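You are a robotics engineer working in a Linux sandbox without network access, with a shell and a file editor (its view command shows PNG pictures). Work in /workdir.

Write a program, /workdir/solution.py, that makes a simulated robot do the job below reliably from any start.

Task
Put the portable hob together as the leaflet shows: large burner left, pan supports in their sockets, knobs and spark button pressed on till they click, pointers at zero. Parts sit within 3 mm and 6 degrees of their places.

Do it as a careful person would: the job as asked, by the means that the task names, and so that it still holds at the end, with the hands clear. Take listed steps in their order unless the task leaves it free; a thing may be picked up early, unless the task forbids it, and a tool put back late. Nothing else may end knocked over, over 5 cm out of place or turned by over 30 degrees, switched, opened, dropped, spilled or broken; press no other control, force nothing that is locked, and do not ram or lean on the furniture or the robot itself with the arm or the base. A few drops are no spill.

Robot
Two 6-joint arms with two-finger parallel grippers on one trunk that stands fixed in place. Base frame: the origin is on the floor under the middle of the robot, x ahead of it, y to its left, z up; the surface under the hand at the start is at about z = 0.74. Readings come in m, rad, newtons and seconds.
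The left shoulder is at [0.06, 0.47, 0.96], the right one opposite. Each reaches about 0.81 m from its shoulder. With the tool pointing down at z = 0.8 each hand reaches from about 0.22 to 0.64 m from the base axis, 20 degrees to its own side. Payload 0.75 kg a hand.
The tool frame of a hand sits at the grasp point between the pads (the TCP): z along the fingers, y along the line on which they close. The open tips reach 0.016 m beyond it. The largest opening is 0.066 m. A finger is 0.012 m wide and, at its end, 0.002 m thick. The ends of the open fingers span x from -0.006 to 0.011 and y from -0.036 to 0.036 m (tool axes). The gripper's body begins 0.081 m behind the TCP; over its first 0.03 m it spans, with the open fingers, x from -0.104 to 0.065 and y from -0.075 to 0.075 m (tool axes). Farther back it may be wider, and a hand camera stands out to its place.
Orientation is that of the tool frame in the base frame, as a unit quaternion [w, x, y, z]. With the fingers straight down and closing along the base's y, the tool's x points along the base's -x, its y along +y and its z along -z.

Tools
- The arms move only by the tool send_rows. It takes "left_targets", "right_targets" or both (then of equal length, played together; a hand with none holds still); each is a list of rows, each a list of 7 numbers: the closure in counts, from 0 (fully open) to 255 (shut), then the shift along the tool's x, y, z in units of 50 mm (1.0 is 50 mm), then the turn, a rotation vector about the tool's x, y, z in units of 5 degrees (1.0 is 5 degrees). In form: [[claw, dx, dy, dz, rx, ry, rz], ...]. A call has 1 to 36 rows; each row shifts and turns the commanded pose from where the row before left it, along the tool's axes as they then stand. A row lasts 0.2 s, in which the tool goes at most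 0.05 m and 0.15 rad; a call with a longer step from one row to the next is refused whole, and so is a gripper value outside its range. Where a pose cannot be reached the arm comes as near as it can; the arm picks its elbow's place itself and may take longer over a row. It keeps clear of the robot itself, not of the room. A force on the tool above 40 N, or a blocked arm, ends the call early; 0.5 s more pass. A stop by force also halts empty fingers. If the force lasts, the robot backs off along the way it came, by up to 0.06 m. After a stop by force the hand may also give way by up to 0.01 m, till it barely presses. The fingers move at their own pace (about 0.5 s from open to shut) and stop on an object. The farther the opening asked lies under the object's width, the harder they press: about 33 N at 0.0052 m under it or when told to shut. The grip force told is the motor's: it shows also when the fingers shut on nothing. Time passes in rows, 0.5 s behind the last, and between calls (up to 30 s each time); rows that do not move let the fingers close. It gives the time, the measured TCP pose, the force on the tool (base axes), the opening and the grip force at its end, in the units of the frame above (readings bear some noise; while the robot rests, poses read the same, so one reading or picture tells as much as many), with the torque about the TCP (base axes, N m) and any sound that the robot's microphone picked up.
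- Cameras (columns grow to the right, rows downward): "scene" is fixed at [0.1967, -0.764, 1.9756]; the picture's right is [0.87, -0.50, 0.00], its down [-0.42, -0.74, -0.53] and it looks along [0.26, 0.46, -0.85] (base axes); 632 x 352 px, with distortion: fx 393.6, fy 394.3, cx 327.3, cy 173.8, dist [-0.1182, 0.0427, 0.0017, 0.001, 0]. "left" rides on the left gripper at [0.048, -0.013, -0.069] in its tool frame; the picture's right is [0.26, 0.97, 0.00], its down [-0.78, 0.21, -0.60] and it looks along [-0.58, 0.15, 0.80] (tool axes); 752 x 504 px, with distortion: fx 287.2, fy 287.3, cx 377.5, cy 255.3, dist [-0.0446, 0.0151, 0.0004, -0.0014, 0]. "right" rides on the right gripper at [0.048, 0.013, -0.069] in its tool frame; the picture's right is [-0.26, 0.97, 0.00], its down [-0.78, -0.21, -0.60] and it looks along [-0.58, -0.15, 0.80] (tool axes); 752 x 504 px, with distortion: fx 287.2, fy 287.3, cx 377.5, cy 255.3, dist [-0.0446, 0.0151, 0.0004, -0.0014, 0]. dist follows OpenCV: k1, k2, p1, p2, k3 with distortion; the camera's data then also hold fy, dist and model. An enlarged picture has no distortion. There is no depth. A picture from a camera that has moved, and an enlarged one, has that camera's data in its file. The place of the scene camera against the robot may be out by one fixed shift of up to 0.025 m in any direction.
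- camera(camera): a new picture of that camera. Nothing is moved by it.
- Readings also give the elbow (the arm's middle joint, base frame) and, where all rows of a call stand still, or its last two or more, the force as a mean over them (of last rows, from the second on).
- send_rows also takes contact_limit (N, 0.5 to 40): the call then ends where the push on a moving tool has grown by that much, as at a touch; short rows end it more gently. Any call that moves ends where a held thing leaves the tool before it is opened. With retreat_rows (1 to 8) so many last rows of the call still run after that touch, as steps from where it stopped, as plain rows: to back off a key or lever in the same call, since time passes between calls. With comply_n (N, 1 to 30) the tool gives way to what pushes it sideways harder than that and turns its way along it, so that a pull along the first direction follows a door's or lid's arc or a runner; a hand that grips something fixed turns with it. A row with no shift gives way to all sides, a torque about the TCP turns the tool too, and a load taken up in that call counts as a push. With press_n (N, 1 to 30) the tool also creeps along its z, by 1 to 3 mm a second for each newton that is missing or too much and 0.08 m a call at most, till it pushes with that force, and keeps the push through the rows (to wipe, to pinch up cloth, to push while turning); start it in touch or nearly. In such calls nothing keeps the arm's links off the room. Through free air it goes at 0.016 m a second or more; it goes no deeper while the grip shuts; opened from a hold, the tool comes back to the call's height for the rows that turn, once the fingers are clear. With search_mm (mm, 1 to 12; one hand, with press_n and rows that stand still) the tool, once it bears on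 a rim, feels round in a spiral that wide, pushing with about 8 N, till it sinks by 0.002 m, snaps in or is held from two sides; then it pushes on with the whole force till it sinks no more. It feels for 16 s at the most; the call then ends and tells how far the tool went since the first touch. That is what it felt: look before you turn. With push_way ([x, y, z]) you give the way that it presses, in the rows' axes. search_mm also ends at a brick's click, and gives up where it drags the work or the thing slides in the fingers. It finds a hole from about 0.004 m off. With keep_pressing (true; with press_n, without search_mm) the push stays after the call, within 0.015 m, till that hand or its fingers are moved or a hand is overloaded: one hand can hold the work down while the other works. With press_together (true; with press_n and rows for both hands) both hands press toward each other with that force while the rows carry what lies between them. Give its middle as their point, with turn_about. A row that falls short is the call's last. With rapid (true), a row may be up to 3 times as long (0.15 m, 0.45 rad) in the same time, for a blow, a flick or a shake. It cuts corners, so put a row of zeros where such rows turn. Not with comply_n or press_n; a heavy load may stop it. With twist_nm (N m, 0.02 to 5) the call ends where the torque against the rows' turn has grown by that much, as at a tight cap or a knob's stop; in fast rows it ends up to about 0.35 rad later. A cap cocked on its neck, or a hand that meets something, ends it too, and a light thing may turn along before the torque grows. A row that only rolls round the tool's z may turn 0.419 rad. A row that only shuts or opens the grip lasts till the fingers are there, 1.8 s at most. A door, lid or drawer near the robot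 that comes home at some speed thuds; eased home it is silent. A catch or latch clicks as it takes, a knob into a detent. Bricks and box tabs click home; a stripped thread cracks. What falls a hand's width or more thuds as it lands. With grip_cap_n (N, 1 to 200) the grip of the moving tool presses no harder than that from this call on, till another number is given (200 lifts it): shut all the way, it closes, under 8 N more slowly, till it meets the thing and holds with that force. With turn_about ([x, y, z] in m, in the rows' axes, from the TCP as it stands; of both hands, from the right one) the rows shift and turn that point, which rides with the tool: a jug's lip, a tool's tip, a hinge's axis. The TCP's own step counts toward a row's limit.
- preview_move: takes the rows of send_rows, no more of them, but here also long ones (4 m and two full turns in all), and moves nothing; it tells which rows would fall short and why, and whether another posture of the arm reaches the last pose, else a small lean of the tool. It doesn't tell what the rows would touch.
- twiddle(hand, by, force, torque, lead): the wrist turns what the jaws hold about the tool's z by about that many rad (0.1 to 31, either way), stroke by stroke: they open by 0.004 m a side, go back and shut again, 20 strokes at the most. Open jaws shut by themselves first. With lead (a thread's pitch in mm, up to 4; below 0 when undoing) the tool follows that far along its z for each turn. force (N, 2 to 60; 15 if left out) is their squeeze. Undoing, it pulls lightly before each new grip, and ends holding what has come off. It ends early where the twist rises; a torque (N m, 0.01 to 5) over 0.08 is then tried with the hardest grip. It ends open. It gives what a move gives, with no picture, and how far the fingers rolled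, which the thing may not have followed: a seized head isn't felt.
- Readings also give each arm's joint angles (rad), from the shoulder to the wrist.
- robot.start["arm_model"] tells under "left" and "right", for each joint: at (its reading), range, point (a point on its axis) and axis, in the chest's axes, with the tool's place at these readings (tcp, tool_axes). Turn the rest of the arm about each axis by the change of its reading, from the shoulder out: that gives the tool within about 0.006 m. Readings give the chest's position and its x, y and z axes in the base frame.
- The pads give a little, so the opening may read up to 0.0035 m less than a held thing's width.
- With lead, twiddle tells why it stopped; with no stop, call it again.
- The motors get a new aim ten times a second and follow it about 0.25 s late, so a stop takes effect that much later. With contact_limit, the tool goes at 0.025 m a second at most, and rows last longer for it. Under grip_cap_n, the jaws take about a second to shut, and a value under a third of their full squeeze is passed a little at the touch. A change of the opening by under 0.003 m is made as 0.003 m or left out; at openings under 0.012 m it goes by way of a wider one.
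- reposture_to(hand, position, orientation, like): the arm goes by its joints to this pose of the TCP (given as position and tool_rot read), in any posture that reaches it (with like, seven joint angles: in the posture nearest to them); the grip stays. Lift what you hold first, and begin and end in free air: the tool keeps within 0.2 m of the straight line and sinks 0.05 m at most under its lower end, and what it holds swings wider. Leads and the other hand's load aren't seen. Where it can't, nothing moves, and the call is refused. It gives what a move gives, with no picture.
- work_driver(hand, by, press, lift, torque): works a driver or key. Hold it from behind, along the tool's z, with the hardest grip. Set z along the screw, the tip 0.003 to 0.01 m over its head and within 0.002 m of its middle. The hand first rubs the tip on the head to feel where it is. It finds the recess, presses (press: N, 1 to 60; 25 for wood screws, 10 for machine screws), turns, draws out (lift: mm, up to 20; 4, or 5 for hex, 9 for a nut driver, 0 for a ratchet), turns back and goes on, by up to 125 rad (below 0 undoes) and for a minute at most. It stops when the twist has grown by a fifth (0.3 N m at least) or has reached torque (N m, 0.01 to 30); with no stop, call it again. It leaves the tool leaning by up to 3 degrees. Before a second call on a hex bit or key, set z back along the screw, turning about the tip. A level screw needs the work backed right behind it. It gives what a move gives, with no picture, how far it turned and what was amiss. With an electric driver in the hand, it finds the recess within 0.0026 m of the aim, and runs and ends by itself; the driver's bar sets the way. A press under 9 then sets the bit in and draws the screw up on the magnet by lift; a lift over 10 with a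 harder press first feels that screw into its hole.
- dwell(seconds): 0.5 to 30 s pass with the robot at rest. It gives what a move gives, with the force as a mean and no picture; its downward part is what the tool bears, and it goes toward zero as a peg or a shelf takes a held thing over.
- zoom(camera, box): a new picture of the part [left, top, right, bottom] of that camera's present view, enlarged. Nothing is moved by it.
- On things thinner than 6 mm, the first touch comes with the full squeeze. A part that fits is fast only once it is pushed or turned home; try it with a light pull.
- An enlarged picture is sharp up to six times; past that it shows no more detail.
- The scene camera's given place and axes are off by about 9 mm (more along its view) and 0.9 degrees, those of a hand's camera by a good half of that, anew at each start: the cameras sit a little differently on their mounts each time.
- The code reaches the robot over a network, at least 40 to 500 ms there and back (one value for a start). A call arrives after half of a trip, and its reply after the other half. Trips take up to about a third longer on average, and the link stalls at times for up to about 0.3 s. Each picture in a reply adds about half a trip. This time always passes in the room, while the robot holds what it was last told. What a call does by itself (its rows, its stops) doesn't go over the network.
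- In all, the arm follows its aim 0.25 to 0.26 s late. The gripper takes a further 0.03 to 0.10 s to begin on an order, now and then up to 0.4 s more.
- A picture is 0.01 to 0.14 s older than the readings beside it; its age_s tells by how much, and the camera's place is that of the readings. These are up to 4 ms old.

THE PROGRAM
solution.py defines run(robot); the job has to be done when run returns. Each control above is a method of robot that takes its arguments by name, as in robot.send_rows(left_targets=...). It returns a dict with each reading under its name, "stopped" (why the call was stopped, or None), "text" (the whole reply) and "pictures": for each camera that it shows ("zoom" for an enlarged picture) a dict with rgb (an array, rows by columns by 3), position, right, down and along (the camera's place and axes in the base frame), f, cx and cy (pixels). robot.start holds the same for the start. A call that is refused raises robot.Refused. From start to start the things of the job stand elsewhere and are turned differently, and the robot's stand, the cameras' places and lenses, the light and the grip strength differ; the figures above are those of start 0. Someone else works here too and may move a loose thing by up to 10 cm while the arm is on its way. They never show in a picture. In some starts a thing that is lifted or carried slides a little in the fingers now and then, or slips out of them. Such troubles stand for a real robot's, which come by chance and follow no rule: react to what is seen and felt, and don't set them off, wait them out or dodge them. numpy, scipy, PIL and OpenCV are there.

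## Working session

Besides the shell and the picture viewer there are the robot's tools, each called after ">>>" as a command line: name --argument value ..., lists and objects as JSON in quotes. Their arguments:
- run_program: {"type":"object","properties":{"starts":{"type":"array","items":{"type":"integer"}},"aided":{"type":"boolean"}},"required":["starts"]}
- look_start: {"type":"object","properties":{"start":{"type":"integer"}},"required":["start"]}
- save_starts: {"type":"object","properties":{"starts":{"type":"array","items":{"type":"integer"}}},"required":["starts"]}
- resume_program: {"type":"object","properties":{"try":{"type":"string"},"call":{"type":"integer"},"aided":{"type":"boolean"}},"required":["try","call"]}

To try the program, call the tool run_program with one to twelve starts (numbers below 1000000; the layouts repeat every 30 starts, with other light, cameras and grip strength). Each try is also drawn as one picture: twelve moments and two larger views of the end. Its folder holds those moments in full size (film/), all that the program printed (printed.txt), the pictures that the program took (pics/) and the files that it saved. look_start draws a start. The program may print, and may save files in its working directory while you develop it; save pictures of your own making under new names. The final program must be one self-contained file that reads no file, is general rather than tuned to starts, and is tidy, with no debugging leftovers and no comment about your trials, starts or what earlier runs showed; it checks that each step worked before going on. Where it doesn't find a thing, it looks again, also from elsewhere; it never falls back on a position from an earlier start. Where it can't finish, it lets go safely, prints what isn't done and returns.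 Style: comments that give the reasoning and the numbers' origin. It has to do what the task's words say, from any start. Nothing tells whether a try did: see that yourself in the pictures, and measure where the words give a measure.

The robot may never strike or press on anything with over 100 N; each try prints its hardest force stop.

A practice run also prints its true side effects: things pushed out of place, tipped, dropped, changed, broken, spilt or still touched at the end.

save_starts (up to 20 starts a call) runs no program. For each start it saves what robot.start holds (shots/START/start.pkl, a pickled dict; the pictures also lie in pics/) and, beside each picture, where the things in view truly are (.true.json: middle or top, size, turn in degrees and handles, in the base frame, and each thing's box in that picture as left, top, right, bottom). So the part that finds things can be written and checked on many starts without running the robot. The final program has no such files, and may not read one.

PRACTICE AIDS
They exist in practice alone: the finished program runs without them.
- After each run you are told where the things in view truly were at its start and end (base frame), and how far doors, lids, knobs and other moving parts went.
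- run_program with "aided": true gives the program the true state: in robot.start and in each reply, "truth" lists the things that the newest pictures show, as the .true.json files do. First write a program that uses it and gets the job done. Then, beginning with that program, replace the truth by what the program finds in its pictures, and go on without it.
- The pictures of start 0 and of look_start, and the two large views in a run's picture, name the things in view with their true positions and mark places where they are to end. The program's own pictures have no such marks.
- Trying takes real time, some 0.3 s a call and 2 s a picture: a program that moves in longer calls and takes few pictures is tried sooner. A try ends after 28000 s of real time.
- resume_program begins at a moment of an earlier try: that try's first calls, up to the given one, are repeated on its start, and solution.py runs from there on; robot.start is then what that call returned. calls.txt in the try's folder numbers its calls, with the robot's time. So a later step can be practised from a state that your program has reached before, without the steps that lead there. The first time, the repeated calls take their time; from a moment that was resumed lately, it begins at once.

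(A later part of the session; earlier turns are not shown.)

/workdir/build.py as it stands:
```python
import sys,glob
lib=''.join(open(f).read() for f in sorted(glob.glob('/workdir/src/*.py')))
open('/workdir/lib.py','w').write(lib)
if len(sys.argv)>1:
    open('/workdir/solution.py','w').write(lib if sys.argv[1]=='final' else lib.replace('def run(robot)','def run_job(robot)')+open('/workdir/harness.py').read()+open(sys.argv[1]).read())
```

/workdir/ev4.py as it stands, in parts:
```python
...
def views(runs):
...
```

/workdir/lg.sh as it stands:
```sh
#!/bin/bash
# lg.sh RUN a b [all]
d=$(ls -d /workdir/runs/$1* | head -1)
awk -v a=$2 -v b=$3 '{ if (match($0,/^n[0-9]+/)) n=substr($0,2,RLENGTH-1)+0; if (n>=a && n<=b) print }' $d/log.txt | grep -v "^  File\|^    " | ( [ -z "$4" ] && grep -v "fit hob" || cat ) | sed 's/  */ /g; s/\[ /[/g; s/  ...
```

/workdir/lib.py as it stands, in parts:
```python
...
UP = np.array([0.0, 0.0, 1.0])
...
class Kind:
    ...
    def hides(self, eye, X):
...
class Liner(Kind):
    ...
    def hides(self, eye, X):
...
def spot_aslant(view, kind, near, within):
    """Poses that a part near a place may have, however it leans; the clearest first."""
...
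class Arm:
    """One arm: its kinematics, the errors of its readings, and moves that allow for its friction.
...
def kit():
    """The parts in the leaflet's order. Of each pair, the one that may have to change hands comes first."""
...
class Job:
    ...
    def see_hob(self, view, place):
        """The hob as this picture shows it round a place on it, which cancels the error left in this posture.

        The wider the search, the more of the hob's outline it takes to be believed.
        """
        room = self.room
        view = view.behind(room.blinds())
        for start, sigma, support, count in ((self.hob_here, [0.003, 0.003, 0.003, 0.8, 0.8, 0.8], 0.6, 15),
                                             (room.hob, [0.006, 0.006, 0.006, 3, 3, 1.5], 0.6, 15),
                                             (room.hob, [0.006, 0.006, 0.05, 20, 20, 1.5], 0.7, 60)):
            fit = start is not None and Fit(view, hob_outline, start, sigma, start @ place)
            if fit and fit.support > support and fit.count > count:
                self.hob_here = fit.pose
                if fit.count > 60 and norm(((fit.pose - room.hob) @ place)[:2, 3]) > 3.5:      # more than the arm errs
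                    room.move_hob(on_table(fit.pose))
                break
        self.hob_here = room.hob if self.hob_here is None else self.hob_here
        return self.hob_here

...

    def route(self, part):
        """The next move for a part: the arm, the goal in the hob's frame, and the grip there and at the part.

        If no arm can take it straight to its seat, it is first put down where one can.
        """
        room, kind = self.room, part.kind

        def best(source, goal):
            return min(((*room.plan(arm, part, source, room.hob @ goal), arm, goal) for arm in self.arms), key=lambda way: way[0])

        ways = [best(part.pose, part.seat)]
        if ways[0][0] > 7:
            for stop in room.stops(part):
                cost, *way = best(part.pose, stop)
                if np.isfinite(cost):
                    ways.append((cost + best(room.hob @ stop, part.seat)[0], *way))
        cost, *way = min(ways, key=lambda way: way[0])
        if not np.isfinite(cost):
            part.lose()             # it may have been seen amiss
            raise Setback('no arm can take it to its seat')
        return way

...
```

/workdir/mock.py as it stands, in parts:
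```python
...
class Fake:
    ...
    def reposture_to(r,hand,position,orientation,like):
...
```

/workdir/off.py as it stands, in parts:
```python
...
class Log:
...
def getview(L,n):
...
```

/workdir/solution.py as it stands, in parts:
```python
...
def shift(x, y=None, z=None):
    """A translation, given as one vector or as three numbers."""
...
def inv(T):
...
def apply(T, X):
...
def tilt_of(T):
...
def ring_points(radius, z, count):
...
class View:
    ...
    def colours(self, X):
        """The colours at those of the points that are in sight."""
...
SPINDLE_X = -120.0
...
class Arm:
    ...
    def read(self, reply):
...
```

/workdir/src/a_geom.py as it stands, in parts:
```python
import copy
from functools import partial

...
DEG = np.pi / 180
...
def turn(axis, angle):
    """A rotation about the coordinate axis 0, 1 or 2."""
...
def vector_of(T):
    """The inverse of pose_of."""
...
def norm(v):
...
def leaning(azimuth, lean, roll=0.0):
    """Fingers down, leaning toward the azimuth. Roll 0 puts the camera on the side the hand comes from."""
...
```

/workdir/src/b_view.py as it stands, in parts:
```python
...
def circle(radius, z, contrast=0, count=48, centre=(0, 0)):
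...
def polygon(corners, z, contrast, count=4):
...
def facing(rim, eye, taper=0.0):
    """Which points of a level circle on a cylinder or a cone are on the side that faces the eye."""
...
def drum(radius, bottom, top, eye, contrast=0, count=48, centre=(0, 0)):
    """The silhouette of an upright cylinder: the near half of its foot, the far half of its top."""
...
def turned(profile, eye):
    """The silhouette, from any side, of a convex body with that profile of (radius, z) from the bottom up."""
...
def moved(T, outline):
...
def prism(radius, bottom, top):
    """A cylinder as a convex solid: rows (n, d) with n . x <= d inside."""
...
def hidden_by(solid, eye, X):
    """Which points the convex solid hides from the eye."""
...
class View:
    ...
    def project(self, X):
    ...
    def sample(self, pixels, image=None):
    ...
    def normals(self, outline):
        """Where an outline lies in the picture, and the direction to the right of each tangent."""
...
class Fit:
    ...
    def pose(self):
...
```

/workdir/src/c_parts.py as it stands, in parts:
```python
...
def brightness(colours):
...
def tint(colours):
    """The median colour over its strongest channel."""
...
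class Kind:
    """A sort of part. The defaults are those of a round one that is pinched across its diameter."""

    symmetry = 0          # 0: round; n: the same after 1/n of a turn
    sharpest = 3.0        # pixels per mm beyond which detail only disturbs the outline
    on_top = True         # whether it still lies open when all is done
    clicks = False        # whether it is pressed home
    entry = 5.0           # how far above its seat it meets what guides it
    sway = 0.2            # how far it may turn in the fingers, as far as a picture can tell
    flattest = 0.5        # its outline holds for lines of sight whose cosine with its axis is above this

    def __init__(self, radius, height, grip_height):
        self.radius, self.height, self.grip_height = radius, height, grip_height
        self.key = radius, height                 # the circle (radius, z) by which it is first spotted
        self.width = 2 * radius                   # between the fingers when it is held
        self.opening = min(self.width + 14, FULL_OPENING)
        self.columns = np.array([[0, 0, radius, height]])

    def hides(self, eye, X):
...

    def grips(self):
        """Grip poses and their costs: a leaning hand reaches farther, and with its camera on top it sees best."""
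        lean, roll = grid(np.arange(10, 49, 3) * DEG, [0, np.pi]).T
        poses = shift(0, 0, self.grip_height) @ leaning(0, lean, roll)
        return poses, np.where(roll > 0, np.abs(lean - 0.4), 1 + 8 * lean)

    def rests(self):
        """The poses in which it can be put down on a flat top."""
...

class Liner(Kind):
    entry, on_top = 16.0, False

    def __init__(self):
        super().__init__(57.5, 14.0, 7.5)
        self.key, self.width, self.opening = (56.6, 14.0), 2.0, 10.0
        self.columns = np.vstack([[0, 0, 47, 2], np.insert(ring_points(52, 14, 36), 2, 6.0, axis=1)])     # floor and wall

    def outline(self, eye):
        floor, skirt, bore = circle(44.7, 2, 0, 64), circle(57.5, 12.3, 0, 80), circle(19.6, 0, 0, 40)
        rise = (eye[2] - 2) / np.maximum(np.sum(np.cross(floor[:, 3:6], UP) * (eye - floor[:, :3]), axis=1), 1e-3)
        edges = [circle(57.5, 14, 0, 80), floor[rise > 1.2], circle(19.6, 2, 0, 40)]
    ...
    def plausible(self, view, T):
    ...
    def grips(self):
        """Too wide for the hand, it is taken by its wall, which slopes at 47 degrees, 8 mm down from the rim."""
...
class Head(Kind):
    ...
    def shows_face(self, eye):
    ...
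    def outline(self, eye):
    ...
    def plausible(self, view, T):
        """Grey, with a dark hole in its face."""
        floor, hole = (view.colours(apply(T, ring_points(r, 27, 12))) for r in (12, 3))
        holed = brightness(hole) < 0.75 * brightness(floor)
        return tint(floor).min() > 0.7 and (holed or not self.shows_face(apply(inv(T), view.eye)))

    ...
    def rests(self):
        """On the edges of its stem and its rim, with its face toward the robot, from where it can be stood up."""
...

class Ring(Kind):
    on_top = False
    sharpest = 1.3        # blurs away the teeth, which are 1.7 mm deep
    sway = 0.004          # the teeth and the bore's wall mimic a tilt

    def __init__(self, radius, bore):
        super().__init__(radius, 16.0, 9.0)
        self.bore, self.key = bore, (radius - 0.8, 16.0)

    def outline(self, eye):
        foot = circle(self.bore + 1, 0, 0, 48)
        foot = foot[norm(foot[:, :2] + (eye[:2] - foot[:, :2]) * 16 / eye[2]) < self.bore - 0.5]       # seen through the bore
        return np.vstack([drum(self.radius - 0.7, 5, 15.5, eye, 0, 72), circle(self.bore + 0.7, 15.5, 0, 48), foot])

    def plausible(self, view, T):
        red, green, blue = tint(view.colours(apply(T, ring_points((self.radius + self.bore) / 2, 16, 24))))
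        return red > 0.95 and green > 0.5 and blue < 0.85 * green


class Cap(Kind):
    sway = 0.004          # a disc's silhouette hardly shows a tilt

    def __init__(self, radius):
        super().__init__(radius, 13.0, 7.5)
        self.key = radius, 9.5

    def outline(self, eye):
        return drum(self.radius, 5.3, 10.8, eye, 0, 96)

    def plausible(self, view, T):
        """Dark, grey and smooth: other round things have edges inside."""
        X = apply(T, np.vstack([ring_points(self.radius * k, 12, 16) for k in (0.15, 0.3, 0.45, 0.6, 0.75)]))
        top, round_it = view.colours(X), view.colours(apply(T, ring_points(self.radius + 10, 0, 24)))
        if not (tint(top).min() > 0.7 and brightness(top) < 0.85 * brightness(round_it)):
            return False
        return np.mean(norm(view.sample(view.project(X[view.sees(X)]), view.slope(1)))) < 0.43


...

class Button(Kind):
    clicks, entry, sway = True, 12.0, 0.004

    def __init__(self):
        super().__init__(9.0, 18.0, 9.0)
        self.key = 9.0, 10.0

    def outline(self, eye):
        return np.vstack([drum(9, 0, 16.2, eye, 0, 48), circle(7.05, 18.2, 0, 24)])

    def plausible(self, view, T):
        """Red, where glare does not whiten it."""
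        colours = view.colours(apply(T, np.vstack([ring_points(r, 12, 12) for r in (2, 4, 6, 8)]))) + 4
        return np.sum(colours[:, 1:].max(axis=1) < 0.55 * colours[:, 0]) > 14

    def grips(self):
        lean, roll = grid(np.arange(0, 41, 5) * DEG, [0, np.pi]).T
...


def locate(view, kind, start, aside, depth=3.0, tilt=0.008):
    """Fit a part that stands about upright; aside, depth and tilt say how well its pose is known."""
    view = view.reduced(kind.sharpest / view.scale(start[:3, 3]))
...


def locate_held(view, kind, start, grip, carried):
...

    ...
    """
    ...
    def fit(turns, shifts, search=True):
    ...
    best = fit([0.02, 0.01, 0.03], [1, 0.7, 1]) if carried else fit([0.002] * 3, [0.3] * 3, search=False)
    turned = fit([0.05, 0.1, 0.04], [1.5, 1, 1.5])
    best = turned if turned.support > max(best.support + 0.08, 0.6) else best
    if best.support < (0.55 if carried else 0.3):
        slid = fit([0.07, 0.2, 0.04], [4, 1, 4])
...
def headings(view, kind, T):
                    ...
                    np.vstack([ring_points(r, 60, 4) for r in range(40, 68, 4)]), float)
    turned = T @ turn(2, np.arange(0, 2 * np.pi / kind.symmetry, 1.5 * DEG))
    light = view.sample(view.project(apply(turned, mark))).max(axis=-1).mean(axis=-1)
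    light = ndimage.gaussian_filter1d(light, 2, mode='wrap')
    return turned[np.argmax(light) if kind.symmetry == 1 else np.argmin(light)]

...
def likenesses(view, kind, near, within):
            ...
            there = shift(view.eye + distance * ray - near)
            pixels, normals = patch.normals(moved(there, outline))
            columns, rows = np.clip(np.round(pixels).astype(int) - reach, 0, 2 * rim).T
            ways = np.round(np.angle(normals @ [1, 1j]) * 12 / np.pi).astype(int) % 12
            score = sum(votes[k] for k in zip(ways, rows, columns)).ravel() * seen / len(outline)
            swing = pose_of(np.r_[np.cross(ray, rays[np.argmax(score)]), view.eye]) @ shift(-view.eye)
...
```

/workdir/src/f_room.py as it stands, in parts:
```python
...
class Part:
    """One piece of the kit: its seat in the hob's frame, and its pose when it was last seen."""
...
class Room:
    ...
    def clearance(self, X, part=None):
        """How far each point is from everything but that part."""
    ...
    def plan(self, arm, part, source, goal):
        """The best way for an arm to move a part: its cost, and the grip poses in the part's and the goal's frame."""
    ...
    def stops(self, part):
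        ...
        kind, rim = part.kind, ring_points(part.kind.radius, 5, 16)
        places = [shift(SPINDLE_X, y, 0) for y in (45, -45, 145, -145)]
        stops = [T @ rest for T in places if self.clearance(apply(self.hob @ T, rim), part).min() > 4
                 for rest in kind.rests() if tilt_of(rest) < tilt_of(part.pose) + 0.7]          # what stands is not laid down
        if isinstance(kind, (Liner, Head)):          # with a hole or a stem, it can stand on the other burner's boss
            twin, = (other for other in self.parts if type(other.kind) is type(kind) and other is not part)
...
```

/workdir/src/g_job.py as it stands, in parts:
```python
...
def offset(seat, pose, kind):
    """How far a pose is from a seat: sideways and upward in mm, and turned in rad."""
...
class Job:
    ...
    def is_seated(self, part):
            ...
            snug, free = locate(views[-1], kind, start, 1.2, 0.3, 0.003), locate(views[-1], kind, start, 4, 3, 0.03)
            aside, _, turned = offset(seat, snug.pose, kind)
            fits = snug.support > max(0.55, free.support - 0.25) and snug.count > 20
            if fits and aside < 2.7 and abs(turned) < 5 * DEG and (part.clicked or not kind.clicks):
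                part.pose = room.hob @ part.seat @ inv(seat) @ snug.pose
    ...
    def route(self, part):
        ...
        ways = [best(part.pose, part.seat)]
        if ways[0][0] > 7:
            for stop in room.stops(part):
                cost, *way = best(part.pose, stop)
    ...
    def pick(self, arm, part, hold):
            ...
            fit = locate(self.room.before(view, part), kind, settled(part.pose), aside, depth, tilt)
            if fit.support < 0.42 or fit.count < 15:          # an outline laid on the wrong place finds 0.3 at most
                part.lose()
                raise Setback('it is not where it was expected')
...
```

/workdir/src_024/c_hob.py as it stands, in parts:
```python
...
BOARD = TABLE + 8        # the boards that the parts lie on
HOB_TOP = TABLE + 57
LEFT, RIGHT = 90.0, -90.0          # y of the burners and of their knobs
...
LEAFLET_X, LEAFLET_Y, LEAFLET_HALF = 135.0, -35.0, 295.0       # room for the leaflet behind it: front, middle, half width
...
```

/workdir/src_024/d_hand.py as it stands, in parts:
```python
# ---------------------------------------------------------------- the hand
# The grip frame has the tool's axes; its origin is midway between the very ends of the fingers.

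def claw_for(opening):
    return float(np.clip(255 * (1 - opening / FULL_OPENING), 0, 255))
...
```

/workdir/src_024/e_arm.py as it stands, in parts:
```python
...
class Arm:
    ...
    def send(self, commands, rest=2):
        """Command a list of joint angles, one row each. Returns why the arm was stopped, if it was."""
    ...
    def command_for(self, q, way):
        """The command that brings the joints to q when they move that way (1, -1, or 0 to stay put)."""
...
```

```bash
cd /workdir && python ov.py 3 0.6 025_start0 1237 1239 1249p 025_start1 1227 1229 1241p; ./lg.sh 025_start1 1245 1262 | grep -v "held vs" | cut -c1-150; ./lg.sh 025_start2 1402 1414 | grep -v "held vs" | cut -c1-150
```

```text
n1245 t2504 SURVEY large burner head [1241, 1243, 1245] guess [600. -106. 814.] tilt 49 az 26 -> [599. -105. 814.] tilt 49 az 26 | true (array([594., 
n1245 t2504 SEATED? large burner head False [91.9 5.7 0.]
n1245 t2504 ROUTE large burner head right az 66 lean 30 top -> az 144 lean 24 top [-109.39 -155.61 7.52]
n1247 t2548 mv r 2 by [76.6 -32.5 -102.5] err [0.1 0.1 -4.4] dq [-1 10 -7 2 2 -3] F [3 1 2] w 66.0
n1248 t2548 fit Head29 sup 0.49 n 70 d [4.1 4.3 0.] [1.6 5.7 -5.3]
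n1249 t2550 mv r 1 by [-4. 3. -20.9] err [-0.6 1.2 0.5] dq [1 3 -8 1 8 -1] F [2 1 2] w 66.0
n1250 t2550 fit Head29 sup 0.89 n 107 d [-3.9 -4.1 -0.] [-2.4 -5.4 5.3]
n1251 t2552 mv r 1 by [-2.3 3.6 -16.1] err [-0.3 -0.3 -1.7] dq [0 2 0 0 0 2] F [3 1 2] w 66.0
n1252 t2554 opening (0,) 56.9 33.1
n1253 t2556 mv r 1 by [0. 0. 28.] err [-0.9 -1. -0.2] dq [0 -1 0 -5 7 1] F [13 7 -3] w 56.9
n1254 t2561 mv r 3 by [-181.2 -146.2 16.8] err [-2.8 0.7 -1.2] dq [3 1 4 1 3 2] F [1 1 1] w 56.9
n1255 t2561 held Head29 sup 0.98 n 126 d [-0. -0.1 -0.2] [0.3 -0. -0.7]
n1256 t2564 mv r 1 by [2.8 -0.7 -10.5] err [-0.6 0.6 -0.6] dq [2 1 1 0 0 -1] F [1 0 1] w 56.9
n1257 t2564 held Head29 sup 0.99 n 133 d [0. -0. 0.] [-0. -0. -0.]
n1258 t2566 mv r 1 by [0.6 -0.6 -7.4] err [0.6 0.2 0.6] dq [0 0 -3 1 1 0] F [1 0 1] w 56.9
n1259 t2566 held Head29 sup 0.99 n 137 d [0. -0. 0.] [-0. 0. 0.]
n1260 t2570 mv r 2 by [-0.6 -0.2 -15.6] err [-0.6 -0.5 -1.] dq [0 0 3 -1 -2 0] F [1 0 1] w 56.9
n1261 t2570 held Head29 sup 0.99 n 136 d [0. -0. 0.] [-0. -0. -0.]
n1262 t2574 mv r 1 by [0.6 0.5 -9.] err [-0.6 0.1 1.9] dq [0 -2 -3 1 9 -2] F [-2 -1 3] w 56.9
n1402 t3003 SURVEY large burner head [1398, 1400, 1402] guess [451. 5. 813.] tilt 49 az 20 -> [450. 6. 814.] tilt 48 az 20 | true (array([452., -1., 8
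n1402 t3003 SEATED? large burner head False [144.8 5.4 0.]
n1402 t3003 ROUTE large burner head left az -99 lean 14 bot -> az -23 lean 43 top [0. 90. 0.5]
n1404 t3019 mv l 2 by [25.7 -2.9 -101.6] err [-2.9 -0.3 -0.5] dq [-8 -3 5 11 3 -21] F [2 -2 3] w 65.9
n1405 t3019 fit Head29 sup 0.91 n 131 d [-0.2 0.2 0.] [-0.1 -0.8 0.6]
n1406 t3021 mv l 1 by [3.9 -4.4 -16.9] err [-1.9 0.4 0.2] dq [-5 4 -10 10 16 -23] F [-7 8 0] w 65.9
n1407 t3021 fit Head29 sup 0.92 n 133 d [-0. 0.3 -0.] [-0.3 0.4 -0.6]
n1408 t3024 mv l 1 by [2.1 -5.7 -23.5] err [1.6 0.2 0.2] dq [-1 11 -23 9 16 -26] F [-8 9 1] w 65.9
n1409 t3025 opening (0,) 57.2 33.4
n1410 t3027 mv l 1 by [0. -0. 28.] err [-1.5 1.5 -2.3] dq [-3 2 1 9 7 -21] F [7 -8 -3] w 57.2
n1411 t3031 mv l 3 by [130.5 -17.6 18.9] err [-2.2 1.9 -4.4] dq [-4 5 -3 7 19 -16] F [0 1 0] w 57.2
n1412 t3031 held Head29 sup 0.96 n 135 d [-0.4 0.3 -0.8] [1.4 0. -0.5]
n1413 t3034 mv l 1 by [2.1 -0.9 -8.7] err [-1. 0.9 -0.6] dq [-3 2 -5 6 15 -16] F [-2 1 1] w 57.2
n1414 t3034 held Head29 sup 0.93 n 130 d [0. 0. 0.] [-0. 0. -0.]
```

View /workdir/v/m.png

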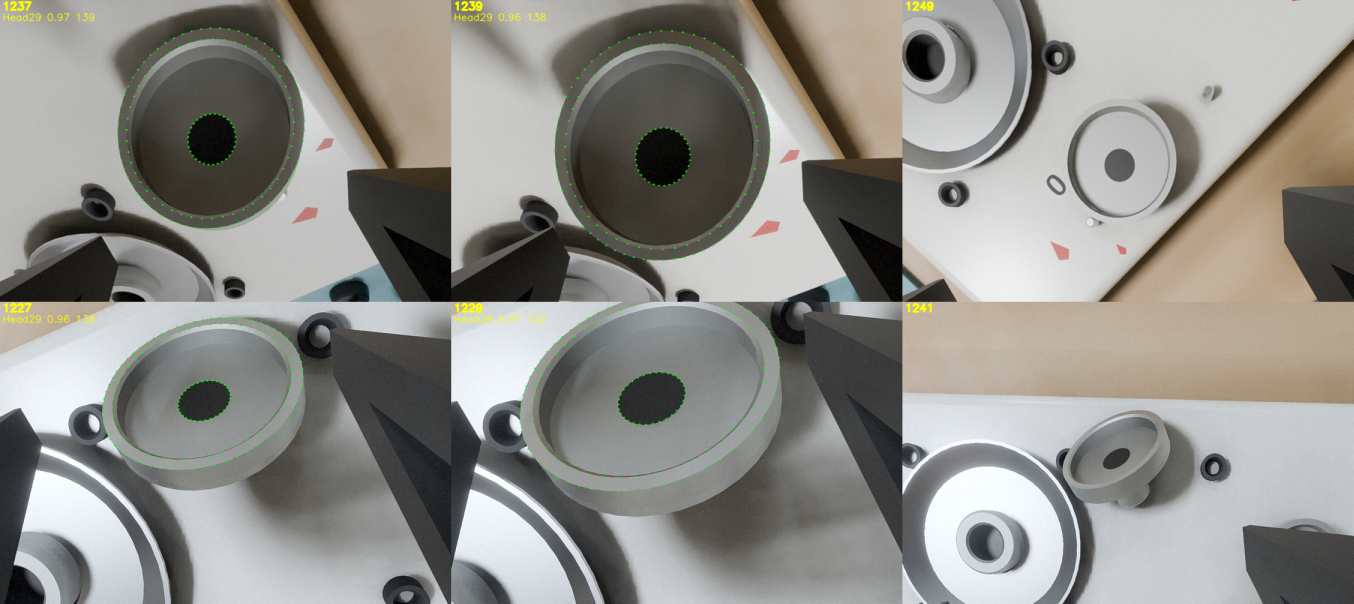

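```bash
cd /workdir && python - <<'EOF'
p='src/c_parts.py'; s=open(p).read()
old=s[s.index('        """Grey, with a dark hole in its face."""'):s.index('    def grips(self):\n        """Also from')]
s=s.replace(old,'''        """Grey, unless it lies and mirrors the table, and with a dark hole in its face."""
        floor, hole = (view.colours(apply(T, ring_points(r, 27, 12))) for r in (12, 3))
        grey = tint(floor).min() > (0.7 if tilt_of(T) < 0.3 else 0.45)
        return grey and (brightness(hole) < 0.75 * brightness(floor) or not self.shows_face(apply(inv(T), view.eye)))

''')
open(p,'w').write(s)
p='src/f_room.py'; s=open(p).read()
s=s.replace('''        places = [shift(SPINDLE_X, y, 0) for y in (45, -45, 145, -145)]
''','''        places = [shift(SPINDLE_X, y, 0) for y in (45, -45, 145, -145) if kind.radius < 30]      # beside the spindles
''')
open(p,'w').write(s)
EOF
python build.py final; python -m pyflakes solution.py 2>&1 | head; awk 'length>120{print NR": "length}' solution.py | wc -l;  awk 'length>120{print FILENAME":"FNR": "$0}' src/*.py | cut -c5-175
```

```text
python3.13: No module named pyflakes
31
b_view.py:41:     edges = [rim[facing(rim, eye, below) != facing(rim, eye, above)] for rim, below, above in zip(rims, tapers, tapers[1:])]
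b_view.py:223:         push = np.c_[normal, -np.sum(normal * c[:, :2], axis=1) / c[:, 2]] * (self.view.f / c[:, 2:]) @ to_camera[:3, :3]
c_hob.py:17: LEAFLET_X, LEAFLET_Y, LEAFLET_HALF = 135.0, -35.0, 295.0       # room for the leaflet behind it: front, middle, half width
c_hob.py:48:             marks.append(polygon([(tip, y + dy), (widest, y + dy + half), (end, y + dy), (widest, y + dy - half)], 0, 1))
c_parts.py:74:         self.columns = np.vstack([[0, 0, 47, 2], np.insert(ring_points(52, 14, 36), 2, 6.0, axis=1)])     # floor and wall
c_parts.py:117:         body, stem = turned([(17, 15.2), (self.radius, 24), (self.radius, 33)], eye), turned([(9.8, 0.5), (9.8, 15)], eye)
c_parts.py:119:                           stem[~hidden_by(prism(self.radius - 3, 15.2, 33), eye, stem[:, :3])], rim[::2] if eye[2] > 60 else rim[:0]])
c_parts.py:131:         return np.vstack([poses, shift(0, 0, 28) @ leaning(0, lean, roll) @ shift(0, 0, 5)]), np.r_[costs, 2 + lean + 3 * (roll == 0)]
c_parts.py:150:         foot = foot[norm(foot[:, :2] + (eye[:2] - foot[:, :2]) * 16 / eye[2]) < self.bore - 0.5]       # seen through the bore
c_parts.py:193:         return np.any([hoop] + [hidden_by(bar, apply(T, eye), apply(T, X)) for T in quarters for bar in (prong, leg)], axis=0)
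c_parts.py:360:     slope = 2 * slope / (1 + np.abs(slope)) * np.exp(-1j * np.pi / 12 * np.arange(12))[:, None, None]   # faint edges count, too
c_parts.py:370:         outline = outline[np.unique(patch.project(outline[:, :3]) // 3 @ [1, 1j], return_index=True)[1]]      # evenly spaced
e_arm.py:24:     SPREAD = np.r_[0.008, 0.02, 0.008, 0.05, 0.05, 0.07, 0.01, 0.015, 0.02, 0.02, 8, 8, 4, np.full(3, 0.012), np.full(3, 8.0)]
e_arm.py:121:         """The joint angles for a grip pose. If the arm is too short, the hand leans so that the point still gets there."""
e_arm.py:144:             rows += [[self.claw, *step[3:] / 50, *step[:3] / (5 * DEG)] for step in vector_of(inv(poses[:-1]) @ poses[1:])]
e_arm.py:171:             rows = max(norm(steps[:, 3:]).max() / pace, norm(steps[:, :3]).max() / 0.11, np.abs(end - start).max() / 0.15)
e_arm.py:172:             commands += list(self.command_for(np.linspace(start, end, int(rows) + 2), np.clip((end - start) / self.SCATTER, -1, 1)))
e_arm.py:214:         return self.send(list(np.linspace(self.command, self.command_for(q, np.clip(turns / 0.01, -1, 1)) + turns, 4)[1:]), rest=3)
e_arm.py:222:             self.read(self.robot.reposture_to(hand=self.side, position=(tool[:3, 3] / 1000).tolist(), orientation=[w, x, y, z],
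f_room.py:8:     edges = [((4.95, 0), (0.37, 0.1)), ((-4.95, 0), (-0.36, 0.1)), ((4.95, 2.1), (0.21, 0.44)), ((-4.95, 2.1), (-0.21, 0.44))]
f_room.py:37:             Part('left pan support', support, 0, LEFT, 0, 45 * DEG), Part('right pan support', support, 0, RIGHT, 0, 45 * DEG),
f_room.py:121:                  for rest in kind.rests() if tilt_of(rest) < tilt_of(part.pose) + 0.7]          # what stands is not laid down
f_room.py:144:         """Joint angles from which the camera sees the target past the fingers, and the directions in which it then looks at it."""
g_job.py:39:         """Go where the camera looks down on a place, about along an axis but unlike those views. Returns whether it can."""
g_job.py:97:         """Measure the held part and the hob in one picture. Returns the goal in the base frame, and whether the part was made out."""
g_job.py:143:             for level in sorted({BOARD - 2, HOB_TOP} | {HOB_TOP + p.seat[2, 3] for p in missing if p.seat[2, 3] > 10}) if missing else ():
g_job.py:152:         """Look over the table till those parts are found standing upright: first near a place, or else beside the hob."""
g_job.py:159:             hope = np.where(beside & (apart[~beside].min(axis=0) < 290) & (np.abs(cells[:, 1] - room.hob[1, 3]) > 200), 1, 0.05)
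g_job.py:182:         """Look at where a part seems to lie from three to five sides, to learn how it leans. Returns whether it is there."""
g_job.py:255:             return min(((*room.plan(arm, part, source, room.hob @ goal), arm, goal) for arm in self.arms), key=lambda way: way[0])
g_job.py:371:         """After a setback, free the hand. What it still holds goes back to where it came from, unless it has clicked on."""
```

```bash
cd /workdir && cp -r src /tmp/src_pre && cat > /tmp/tidy.py <<'EOF'
def rep(f,*pairs):
    p='/workdir/src/'+f; s=open(p).read()
    for a,b in zip(pairs[::2],pairs[1::2]):
        assert s.count(a)==1,(f,a,s.count(a)); s=s.replace(a,b)
    open(p,'w').write(s)
rep('a_geom.py','import copy\n','''"""Puts the portable hob together in the leaflet's order: liners, heads, rings, caps, supports, knobs and button.

The arms' readings are some mm and degrees off, more than the seats allow. So each arm is first calibrated on
the hob's marks, and all fine moves are measured with the hand's camera, by laying outlines on the edges of a
picture: the part against the fingers when it is taken, and against the hob when it is put in. A part counts
as fitted once it is seen in its seat with the fingers off it. A part that has slipped or been moved is looked
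for, and the step is begun anew.
"""
import copy
''')
rep('b_view.py',
'''    edges = [rim[facing(rim, eye, below) != facing(rim, eye, above)] for rim, below, above in zip(rims, tapers, tapers[1:])]
''','''    edges = [rim[facing(rim, eye, below) != facing(rim, eye, above)]
             for rim, below, above in zip(rims, tapers, tapers[1:])]
''',
'''        push = np.c_[normal, -np.sum(normal * c[:, :2], axis=1) / c[:, 2]] * (self.view.f / c[:, 2:]) @ to_camera[:3, :3]
''','''        push = np.c_[normal, -np.sum(normal * c[:, :2], axis=1) / c[:, 2]] * (self.view.f / c[:, 2:])
        push = push @ to_camera[:3, :3]
''')
rep('c_hob.py',
'''LEAFLET_X, LEAFLET_Y, LEAFLET_HALF = 135.0, -35.0, 295.0       # room for the leaflet behind it: front, middle, half width
''','''LEAFLET_X, LEAFLET_Y, LEAFLET_HALF = 135.0, -35.0, 295.0     # room for the leaflet: front, middle, half width
''',
'''            marks.append(polygon([(tip, y + dy), (widest, y + dy + half), (end, y + dy), (widest, y + dy - half)], 0, 1))
''','''            flame = np.array([(tip, 0), (widest, half), (end, 0), (widest, -half)])
            marks.append(polygon(flame + [0, y + dy], 0, 1))
''')
rep('c_parts.py',
'''    on_top = True         # whether''','''    on_top = True         # whether''',
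'''        self.columns = np.array([[0, 0, radius, height]])
''','''        self.columns = np.array([[0, 0, radius, height]])        # it as an obstacle: x, y, radius, height
''',
'''        self.columns = np.vstack([[0, 0, 47, 2], np.insert(ring_points(52, 14, 36), 2, 6.0, axis=1)])     # floor and wall
''','''        floor, wall = [0, 0, 47, 2], np.insert(ring_points(52, 14, 36), 2, 6.0, axis=1)
        self.columns = np.vstack([floor, wall])
''',
'''class Liner(Kind):
''','''class Liner(Kind):
    """A dish of bright sheet, with a hole that goes over the burner's boss."""

''',
'''class Ring(Kind):
''','''class Ring(Kind):
    """A toothed brass ring."""

''',
'''class Cap(Kind):
''','''class Cap(Kind):
    """A dark disc on a spigot."""

''',
'''class Button(Kind):
''','''class Button(Kind):
    """A red stud."""

''',
'''    """A sort of part. The defaults are those of a round one that is pinched across its diameter."""
''','''    """A sort of part. The defaults are those of a round one that is pinched across its diameter.

    Each sort adds outline(eye), its edges as seen from there, and plausible(view, pose), a test of its colours.
    """
''',
'''        body, stem = turned([(17, 15.2), (self.radius, 24), (self.radius, 33)], eye), turned([(9.8, 0.5), (9.8, 15)], eye)
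        return np.vstack([body[~hidden_by(prism(9.8, 0, 15), eye, body[:, :3])],
                          stem[~hidden_by(prism(self.radius - 3, 15.2, 33), eye, stem[:, :3])], rim[::2] if eye[2] > 60 else rim[:0]])
''','''        body = turned([(17, 15.2), (self.radius, 24), (self.radius, 33)], eye)
        stem = turned([(9.8, 0.5), (9.8, 15)], eye)
        edges = [body[~hidden_by(prism(9.8, 0, 15), eye, body[:, :3])],
                 stem[~hidden_by(prism(self.radius - 3, 15.2, 33), eye, stem[:, :3])]]
        return np.vstack(edges + [rim[::2]] if eye[2] > 60 else edges)
''',
'''        return np.vstack([poses, shift(0, 0, 28) @ leaning(0, lean, roll) @ shift(0, 0, 5)]), np.r_[costs, 2 + lean + 3 * (roll == 0)]
''','''        sideways = shift(0, 0, 28) @ leaning(0, lean, roll) @ shift(0, 0, 5)
        return np.vstack([poses, sideways]), np.r_[costs, 2 + lean + 3 * (roll == 0)]
''',
'''        foot = foot[norm(foot[:, :2] + (eye[:2] - foot[:, :2]) * 16 / eye[2]) < self.bore - 0.5]       # seen through the bore
        return np.vstack([drum(self.radius - 0.7, 5, 15.5, eye, 0, 72), circle(self.bore + 0.7, 15.5, 0, 48), foot])
''','''        through_bore = norm(foot[:, :2] + (eye[:2] - foot[:, :2]) * 16 / eye[2]) < self.bore - 0.5
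        return np.vstack([drum(self.radius - 0.7, 5, 15.5, eye, 0, 72), circle(self.bore + 0.7, 15.5, 0, 48),
                          foot[through_bore]])
''',
'''        return np.any([hoop] + [hidden_by(bar, apply(T, eye), apply(T, X)) for T in quarters for bar in (prong, leg)], axis=0)
''','''        bars = [hidden_by(bar, apply(T, eye), apply(T, X)) for T in quarters for bar in (prong, leg)]
        return np.any([hoop] + bars, axis=0)
''',
'''    slope = 2 * slope / (1 + np.abs(slope)) * np.exp(-1j * np.pi / 12 * np.arange(12))[:, None, None]   # faint edges count, too
    votes = sliding_window_view(np.float32(np.abs(slope.real) - np.abs(slope.imag)), (2 * reach + 1,) * 2, axis=(1, 2))
''','''    slope = 2 * slope / (1 + np.abs(slope))          # grey on white makes faint edges
    slope = slope * np.exp(-1j * np.pi / 12 * np.arange(12))[:, None, None]
    votes = sliding_window_view(np.float32(np.abs(slope.real) - np.abs(slope.imag)), (2 * reach + 1,) * 2, axis=(1, 2))
''',
'''        outline = outline[np.unique(patch.project(outline[:, :3]) // 3 @ [1, 1j], return_index=True)[1]]      # evenly spaced
''','''        _, evenly_spaced = np.unique(patch.project(outline[:, :3]) // 3 @ [1, 1j], return_index=True)
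''',
'''patch.normals(moved(there, outline))''','''patch.normals(moved(there, outline[evenly_spaced]))''',
'''.ravel() * seen / len(outline)''','''.ravel() * seen / len(ways)''',
'''    turned = fit([0.05, 0.1, 0.04], [1.5, 1, 1.5])
    best = turned if turned.support > max(best.support + 0.08, 0.6) else best
''','''    swung = fit([0.05, 0.1, 0.04], [1.5, 1, 1.5])
    best = swung if swung.support > max(best.support + 0.08, 0.6) else best
''',
'''    turned = T @ turn(2, np.arange(0, 2 * np.pi / kind.symmetry, 1.5 * DEG))
    light = view.sample(view.project(apply(turned, mark))).max(axis=-1).mean(axis=-1)
''','''    poses = T @ turn(2, np.arange(0, 2 * np.pi / kind.symmetry, 1.5 * DEG))
    light = view.sample(view.project(apply(poses, mark))).max(axis=-1).mean(axis=-1)
''',
'''    return turned[np.argmax(light)''','''    return poses[np.argmax(light)''',
'''def locate(view, kind, start, aside''','''# ---------------------------------------------------------------- parts in pictures
# Laid on the right place, 0.7 or more of an outline is on edges; laid on a wrong one, about 0.3.
# The limits on a fit's support lie between these, the higher the less is known beforehand.

def locate(view, kind, start, aside''')
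rep('e_arm.py',
'''    SPREAD = np.r_[0.008, 0.02, 0.008, 0.05, 0.05, 0.07, 0.01, 0.015, 0.02, 0.02, 8, 8, 4, np.full(3, 0.012), np.full(3, 8.0)]
''','''    SPREAD = np.r_[[0.008, 0.02, 0.008, 0.05, 0.05, 0.07], [0.01, 0.015, 0.02, 0.02], [8, 8, 4], [0.012] * 3, [8] * 3]
''',
'''        """The joint angles for a grip pose. If the arm is too short, the hand leans so that the point still gets there."""
''','''        """The joint angles for a grip pose. If the arm is too short, the hand leans to get the point there."""
''',
'''            rows += [[self.claw, *step[3:] / 50, *step[:3] / (5 * DEG)] for step in vector_of(inv(poses[:-1]) @ poses[1:])]
''','''            steps = vector_of(inv(poses[:-1]) @ poses[1:])
            rows += [[self.claw, *step[3:] / 50, *step[:3] / (5 * DEG)] for step in steps]
''',
'''            rows = max(norm(steps[:, 3:]).max() / pace, norm(steps[:, :3]).max() / 0.11, np.abs(end - start).max() / 0.15)
            commands += list(self.command_for(np.linspace(start, end, int(rows) + 2), np.clip((end - start) / self.SCATTER, -1, 1)))
''','''            rows = np.r_[norm(steps[:, 3:]) / pace, norm(steps[:, :3]) / 0.11, np.abs(end - start) / 0.15].max()
            way = np.clip((end - start) / self.SCATTER, -1, 1)
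            commands += list(self.command_for(np.linspace(start, end, int(rows) + 2), way))
''',
'''        return self.send(list(np.linspace(self.command, self.command_for(q, np.clip(turns / 0.01, -1, 1)) + turns, 4)[1:]), rest=3)
''','''        command = self.command_for(q, np.clip(turns / 0.01, -1, 1)) + turns
        return self.send(list(np.linspace(self.command, command, 4)[1:]), rest=3)
''',
'''        try:
            self.read(self.robot.reposture_to(hand=self.side, position=(tool[:3, 3] / 1000).tolist(), orientation=[w, x, y, z],
                                              like=np.insert(self.signs * self.command, 2, 0).tolist()))
''','''        position, like = (tool[:3, 3] / 1000).tolist(), np.insert(self.signs * self.command, 2, 0).tolist()
        try:
            self.read(self.robot.reposture_to(hand=self.side, position=position, orientation=[w, x, y, z], like=like))
''')
rep('d_hand.py','''between the very ends of the fingers.
''','''between the very ends of the fingers.
# The fingers' shape was measured in the hand's own pictures, the rest is from the robot's description.
''')
rep('f_room.py',
'''    edges = [((4.95, 0), (0.37, 0.1)), ((-4.95, 0), (-0.36, 0.1)), ((4.95, 2.1), (0.21, 0.44)), ((-4.95, 2.1), (-0.21, 0.44))]
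''','''    edges = [((4.95, 0), (0.37, 0.1)), ((-4.95, 0), (-0.36, 0.1)),          # corners of a fingertip, and how
             ((4.95, 2.1), (0.21, 0.44)), ((-4.95, 2.1), (-0.21, 0.44))]    # the finger widens from each
''',
'''            Part('left pan support', support, 0, LEFT, 0, 45 * DEG), Part('right pan support', support, 0, RIGHT, 0, 45 * DEG),
''','''            Part('left pan support', support, 0, LEFT, 0, 45 * DEG),
            Part('right pan support', support, 0, RIGHT, 0, 45 * DEG),
''',
'''        stops = [T @ rest for T in places if self.clearance(apply(self.hob @ T, rim), part).min() > 4
                 for rest in kind.rests() if tilt_of(rest) < tilt_of(part.pose) + 0.7]          # what stands is not laid down
''','''        rests = [rest for rest in kind.rests() if tilt_of(rest) < tilt_of(part.pose) + 0.7]      # it is not laid down
        stops = [T @ rest for T in places if self.clearance(apply(self.hob @ T, rim), part).min() > 4 for rest in rests]
''',
'''        """Joint angles from which the camera sees the target past the fingers, and the directions in which it then looks at it."""
''','''        """Joint angles from which the camera sees the target past the fingers, and its lines of sight from there."""
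''')
rep('g_job.py',
'''        """Go where the camera looks down on a place, about along an axis but unlike those views. Returns whether it can."""
''','''        """Have the camera look down on a place, about along an axis but unlike those views. Returns whether it can."""
''',
'''        """Measure the held part and the hob in one picture. Returns the goal in the base frame, and whether the part was made out."""
''','''        """Measure the held part and the hob in one picture. Returns where the goal is, and whether the part showed."""
''',
'''            for level in sorted({BOARD - 2, HOB_TOP} | {HOB_TOP + p.seat[2, 3] for p in missing if p.seat[2, 3] > 10}) if missing else ():
''','''            levels = {BOARD - 2, HOB_TOP} | {HOB_TOP + part.seat[2, 3] for part in missing if part.seat[2, 3] > 10}
            for level in sorted(levels) if missing else ():
''',
'''        """Look over the table till those parts are found standing upright: first near a place, or else beside the hob."""
''','''        """Look over the table till those parts are found upright: first near a place, or else beside the hob."""
''',
'''            hope = np.where(beside & (apart[~beside].min(axis=0) < 290) & (np.abs(cells[:, 1] - room.hob[1, 3]) > 200), 1, 0.05)
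''','''            at_hand = (apart[~beside].min(axis=0) < 290) & (np.abs(cells[:, 1] - room.hob[1, 3]) > 200)
            hope = np.where(beside & at_hand, 1, 0.05)
''',
'''        """Look at where a part seems to lie from three to five sides, to learn how it leans. Returns whether it is there."""
''','''        """Look from three to five sides at where a part seems to lie and how it leans. Returns whether it is there."""
''',
'''            return min(((*room.plan(arm, part, source, room.hob @ goal), arm, goal) for arm in self.arms), key=lambda way: way[0])
''','''            plans = [(*room.plan(arm, part, source, room.hob @ goal), arm, goal) for arm in self.arms]
            return min(plans, key=lambda way: way[0])
''',
'''        if ways[0][0] > 7:
''','''        if ways[0][0] > 7:          # an easy move costs about 3
''',
'''        """After a setback, free the hand. What it still holds goes back to where it came from, unless it has clicked on."""
''','''        """Free the hand after a setback. What it holds goes back to where it came from, unless it has clicked on."""
''',
'''            aside, _, turned = offset(seat, snug.pose, kind)''','''            aside, _, askew = offset(seat, snug.pose, kind)''',
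'''abs(turned) < 5 * DEG''','''abs(askew) < 5 * DEG''',
'''            if fit.support < 0.42 or fit.count < 15:          # an outline laid on the wrong place finds 0.3 at most
''','''            if fit.support < 0.42 or fit.count < 15:
''')
EOF
python /tmp/tidy.py && python build.py final && awk 'length>120{print FILENAME":"FNR": "$0}' src/*.py | cut -c5-175; wc -l solution.py; python - <<'EOF'
import ast,re
s=open('/workdir/solution.py').read(); t=ast.parse(s)
names=set()
for n in ast.walk(t):
    if isinstance(n,(ast.FunctionDef,ast.ClassDef)): names.add(n.name)
    if isinstance(n,ast.Name) and isinstance(n.ctx,ast.Store): names.add(n.id)
    if isinstance(n,ast.Attribute) and isinstance(n.ctx,ast.Store): names.add(n.attr)
    if isinstance(n,ast.alias): names.add(n.asname or n.name)
    if isinstance(n,ast.arg): names.add(n.arg)
loads={n.id for n in ast.walk(t) if isinstance(n,ast.Name) and isinstance(n.ctx,ast.Load)}|{n.attr for n in ast.walk(t) if isinstance(n,ast.Attribute) and isinstance(n.ctx,ast.Load)}
print('unused',sorted(names-loads))
for f in ast.walk(t):
    if isinstance(f,ast.FunctionDef):
        st={n.id for n in ast.walk(f) if isinstance(n,ast.Name) and isinstance(n.ctx,ast.Store)}|{a.arg for a in f.args.args}
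        ld={n.id for n in ast.walk(f) if isinstance(n,ast.Name) and isinstance(n.ctx,ast.Load)}
        if st-ld-{'_','self'}: print(f.name,st-ld-{'_','self'})
EOF
```

```text
1835 solution.py
unused ['_', 'run']
route {'kind'}
```

```bash
cd /workdir && python - <<'EOF'
p='/workdir/src/g_job.py'; s=open(p).read()
a=s.index('    def route'); s=s[:a]+s[a:].replace("        room, kind = self.room, part.kind\n","        room = self.room\n",1)
open(p,'w').write(s)
EOF
python build.py xall.py; (python mock.py 1 > /tmp/m1.txt 2>&1 & python mock.py 4 drop > /tmp/m4.txt 2>&1; wait); tail -n 2 /tmp/m1.txt /tmp/m4.txt | cut -c1-200; grep -h "ROUTE\|MOCK\|Trace" /tmp/mock/m_start[14]/log.txt | sed 's/  */ /g' | cut -c1-130
cat > t.py <<'EOF'
import glob,types,numpy as np
from off import *
import lib
O=types.ModuleType('O'); exec(''.join(open(f).read() for f in sorted(glob.glob('/tmp/src_pre/*.py'))),O.__dict__)
rng=np.random.default_rng(0); worst=0
for a,b in zip(O.kit(),lib.kit()):
    for k in range(30):
        e=rng.normal(size=3)*150; e[2]=abs(e[2])-(40 if 'head' in a.name else -30); X=rng.normal(size=(200,3))*40
        worst=max(worst,np.abs(a.kind.outline(e)-b.kind.outline(e)).max(),np.sum(a.kind.hides(e,X)!=b.kind.hides(e,X)),np.abs(a.kind.columns-b.kind.columns).max(),np.abs(a.kind.grips()[0]-b.kind.grips()[0]).max())
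print(worst,np.abs(O.HOB_MARKS-lib.HOB_MARKS).max(),np.abs(O.Arm.SPREAD-lib.Arm.SPREAD).max())
L=Log('025_start2'); k=lib.kit()[2].kind
for n in (1166,1180,1195,1198,1202):
    v=getview(L,n); print(n,[(apply(T,16.5*UP).round(),round(tilt_of(T)/DEG)) for T in spot_aslant(v,k,np.array([430,20,797.]),60)[:2]])
EOF
python t.py 2>&1 | tail -7 | cut -c1-160
```

```text
==> /tmp/m1.txt <==
calls 389 cpu 119
start 1 time 735 calls 244 pics 143 not seated: []

==> /tmp/m4.txt <==
calls 447 cpu 140
start 4 time 944 calls 251 pics 192 not seated: ['large burner cap', 'small burner cap', 'left pan support', 'right pan support', 'right knob', 'spark button', 'left knob']
n45 t129 ROUTE right drip liner left az-105 lean 43 bot -> az -77 lean 43 bot [ 0. 90. 0.]
n65 t163 ROUTE right drip liner right az 68 lean 43 bot -> az 88 lean 43 bot [ 0. -90. 0.]
MOCK touch -0.8 right [ 547. -249. 801.]
n86 t196 ROUTE left drip liner left az -70 lean 43 bot -> az -77 lean 43 bot [ 0. 90. 0.]
n107 t229 ROUTE small burner head left az -10 lean 31 top -> az -37 lean 31 top [ 0. 90. 0.5]
n127 t265 ROUTE small burner head right az 33 lean 28 top -> az -2 lean 28 top [ 0. -90. 0.5]
n150 t308 ROUTE large burner head left az -85 lean 31 top -> az -52 lean 31 top [ 0. 90. 0.5]
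n171 t348 ROUTE large flame ring right az 75 lean 25 top -> az 53 lean 25 top [ 0. 90. 28.]
n190 t382 ROUTE small flame ring right az -90 lean 19 top -> az -32 lean 19 top [ 0. -90. 28.]
n209 t416 ROUTE large burner cap right az 105 lean 25 top -> az 53 lean 25 top [ 0. 90. 38.5]
n229 t452 ROUTE small burner cap right az 20 lean 16 top -> az 48 lean 16 top [ 0. -90. 38.5]
n247 t479 ROUTE left pan support right az-135 lean 25 bot -> az 43 lean 25 bot [ 0. 90. 0.]
n266 t513 ROUTE right pan support right az 45 lean 25 top -> az 43 lean 25 top [ 0. -90. 0.]
n285 t546 ROUTE right knob left az 31 lean 0 top -> az 38 lean 0 top [-120. 145. 0.]
n305 t583 ROUTE right knob right az 38 lean 15 top -> az -2 lean 15 top [-120. -90. 1.2]
n330 t629 ROUTE spark button left az-115 lean 30 top -> az -67 lean 30 top [-120. 0. 1.2]
n351 t669 ROUTE left knob left az -40 lean 15 bot -> az -2 lean 15 bot [-120. 90. 1.2]
n45 t115 ROUTE right drip liner left az-111 lean 43 bot -> az -78 lean 43 bot [ 0. 90. 0.]
MOCK touch -0.2 left [554. 33. 802.]
MOCK touch -0.2 left [554. 33. 802.]
MOCK touch -0.2 left [554. 33. 802.]
MOCK touch -0.2 left [554. 33. 802.]
MOCK touch -0.4 left [554. 34. 801.]
n65 t151 ROUTE right drip liner right az 72 lean 43 bot -> az 82 lean 43 bot [ 0. -90. 0.]
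MOCK touch -0.3 right [ 563. -250. 802.]
MOCK touch -0.3 right [ 563. -250. 802.]
MOCK touch -0.3 right [ 563. -250. 802.]
MOCK touch -0.3 right [ 563. -250. 802.]
n86 t184 ROUTE left drip liner left az -76 lean 43 bot -> az -78 lean 43 bot [ 0. 90. 0.]
MOCK touch -0.8 left [554. 32. 801.]
MOCK touch -0.8 left [554. 32. 801.]
MOCK touch -0.8 left [554. 32. 801.]
MOCK touch -0.8 left [554. 32. 801.]
MOCK touch -0.9 left [554. 33. 801.]
n107 t217 ROUTE small burner head left az -16 lean 31 top -> az -38 lean 31 top [ 0. 90. 0.5]
n127 t253 ROUTE small burner head right az 52 lean 28 top -> az 57 lean 28 top [ 0. -90. 0.5]
MOCK drop small burner head [ 570.69 -198.16 797. ]
n151 t299 ROUTE large burner head left az -76 lean 34 top -> az -53 lean 34 top [ 0. 90. 0.5]
n172 t337 ROUTE large flame ring right az 75 lean 25 top -> az 52 lean 25 top [ 0. 90. 28.]
n191 t372 ROUTE small flame ring right az -95 lean 19 top -> az -8 lean 19 top [ 0. -90. 28.]
n210 t407 ROUTE large burner cap right az 110 lean 28 top -> az 52 lean 28 top [ 0. 90. 38.5]
MOCK drop large burner cap [565.14 -18.44 797. ]
0 0.0 0.0
1166 [(array([452.,  10., 809.]), 62), (array([452.,  10., 810.]), 62)]
1180 [(array([453.,  10., 812.]), 62)]
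1195 [(array([454.,   8., 811.]), 63)]
1198 [(array([455.,  10., 812.]), 62), (array([455.,  11., 812.]), 62)]
1202 [(array([455.,   9., 812.]), 62)]
```

```bash
cd /workdir && python build.py final && cp -r src src_026 && python -c "import solution" && grep -c "harness\|pickle\|open(" solution.py
```

```text
0
```

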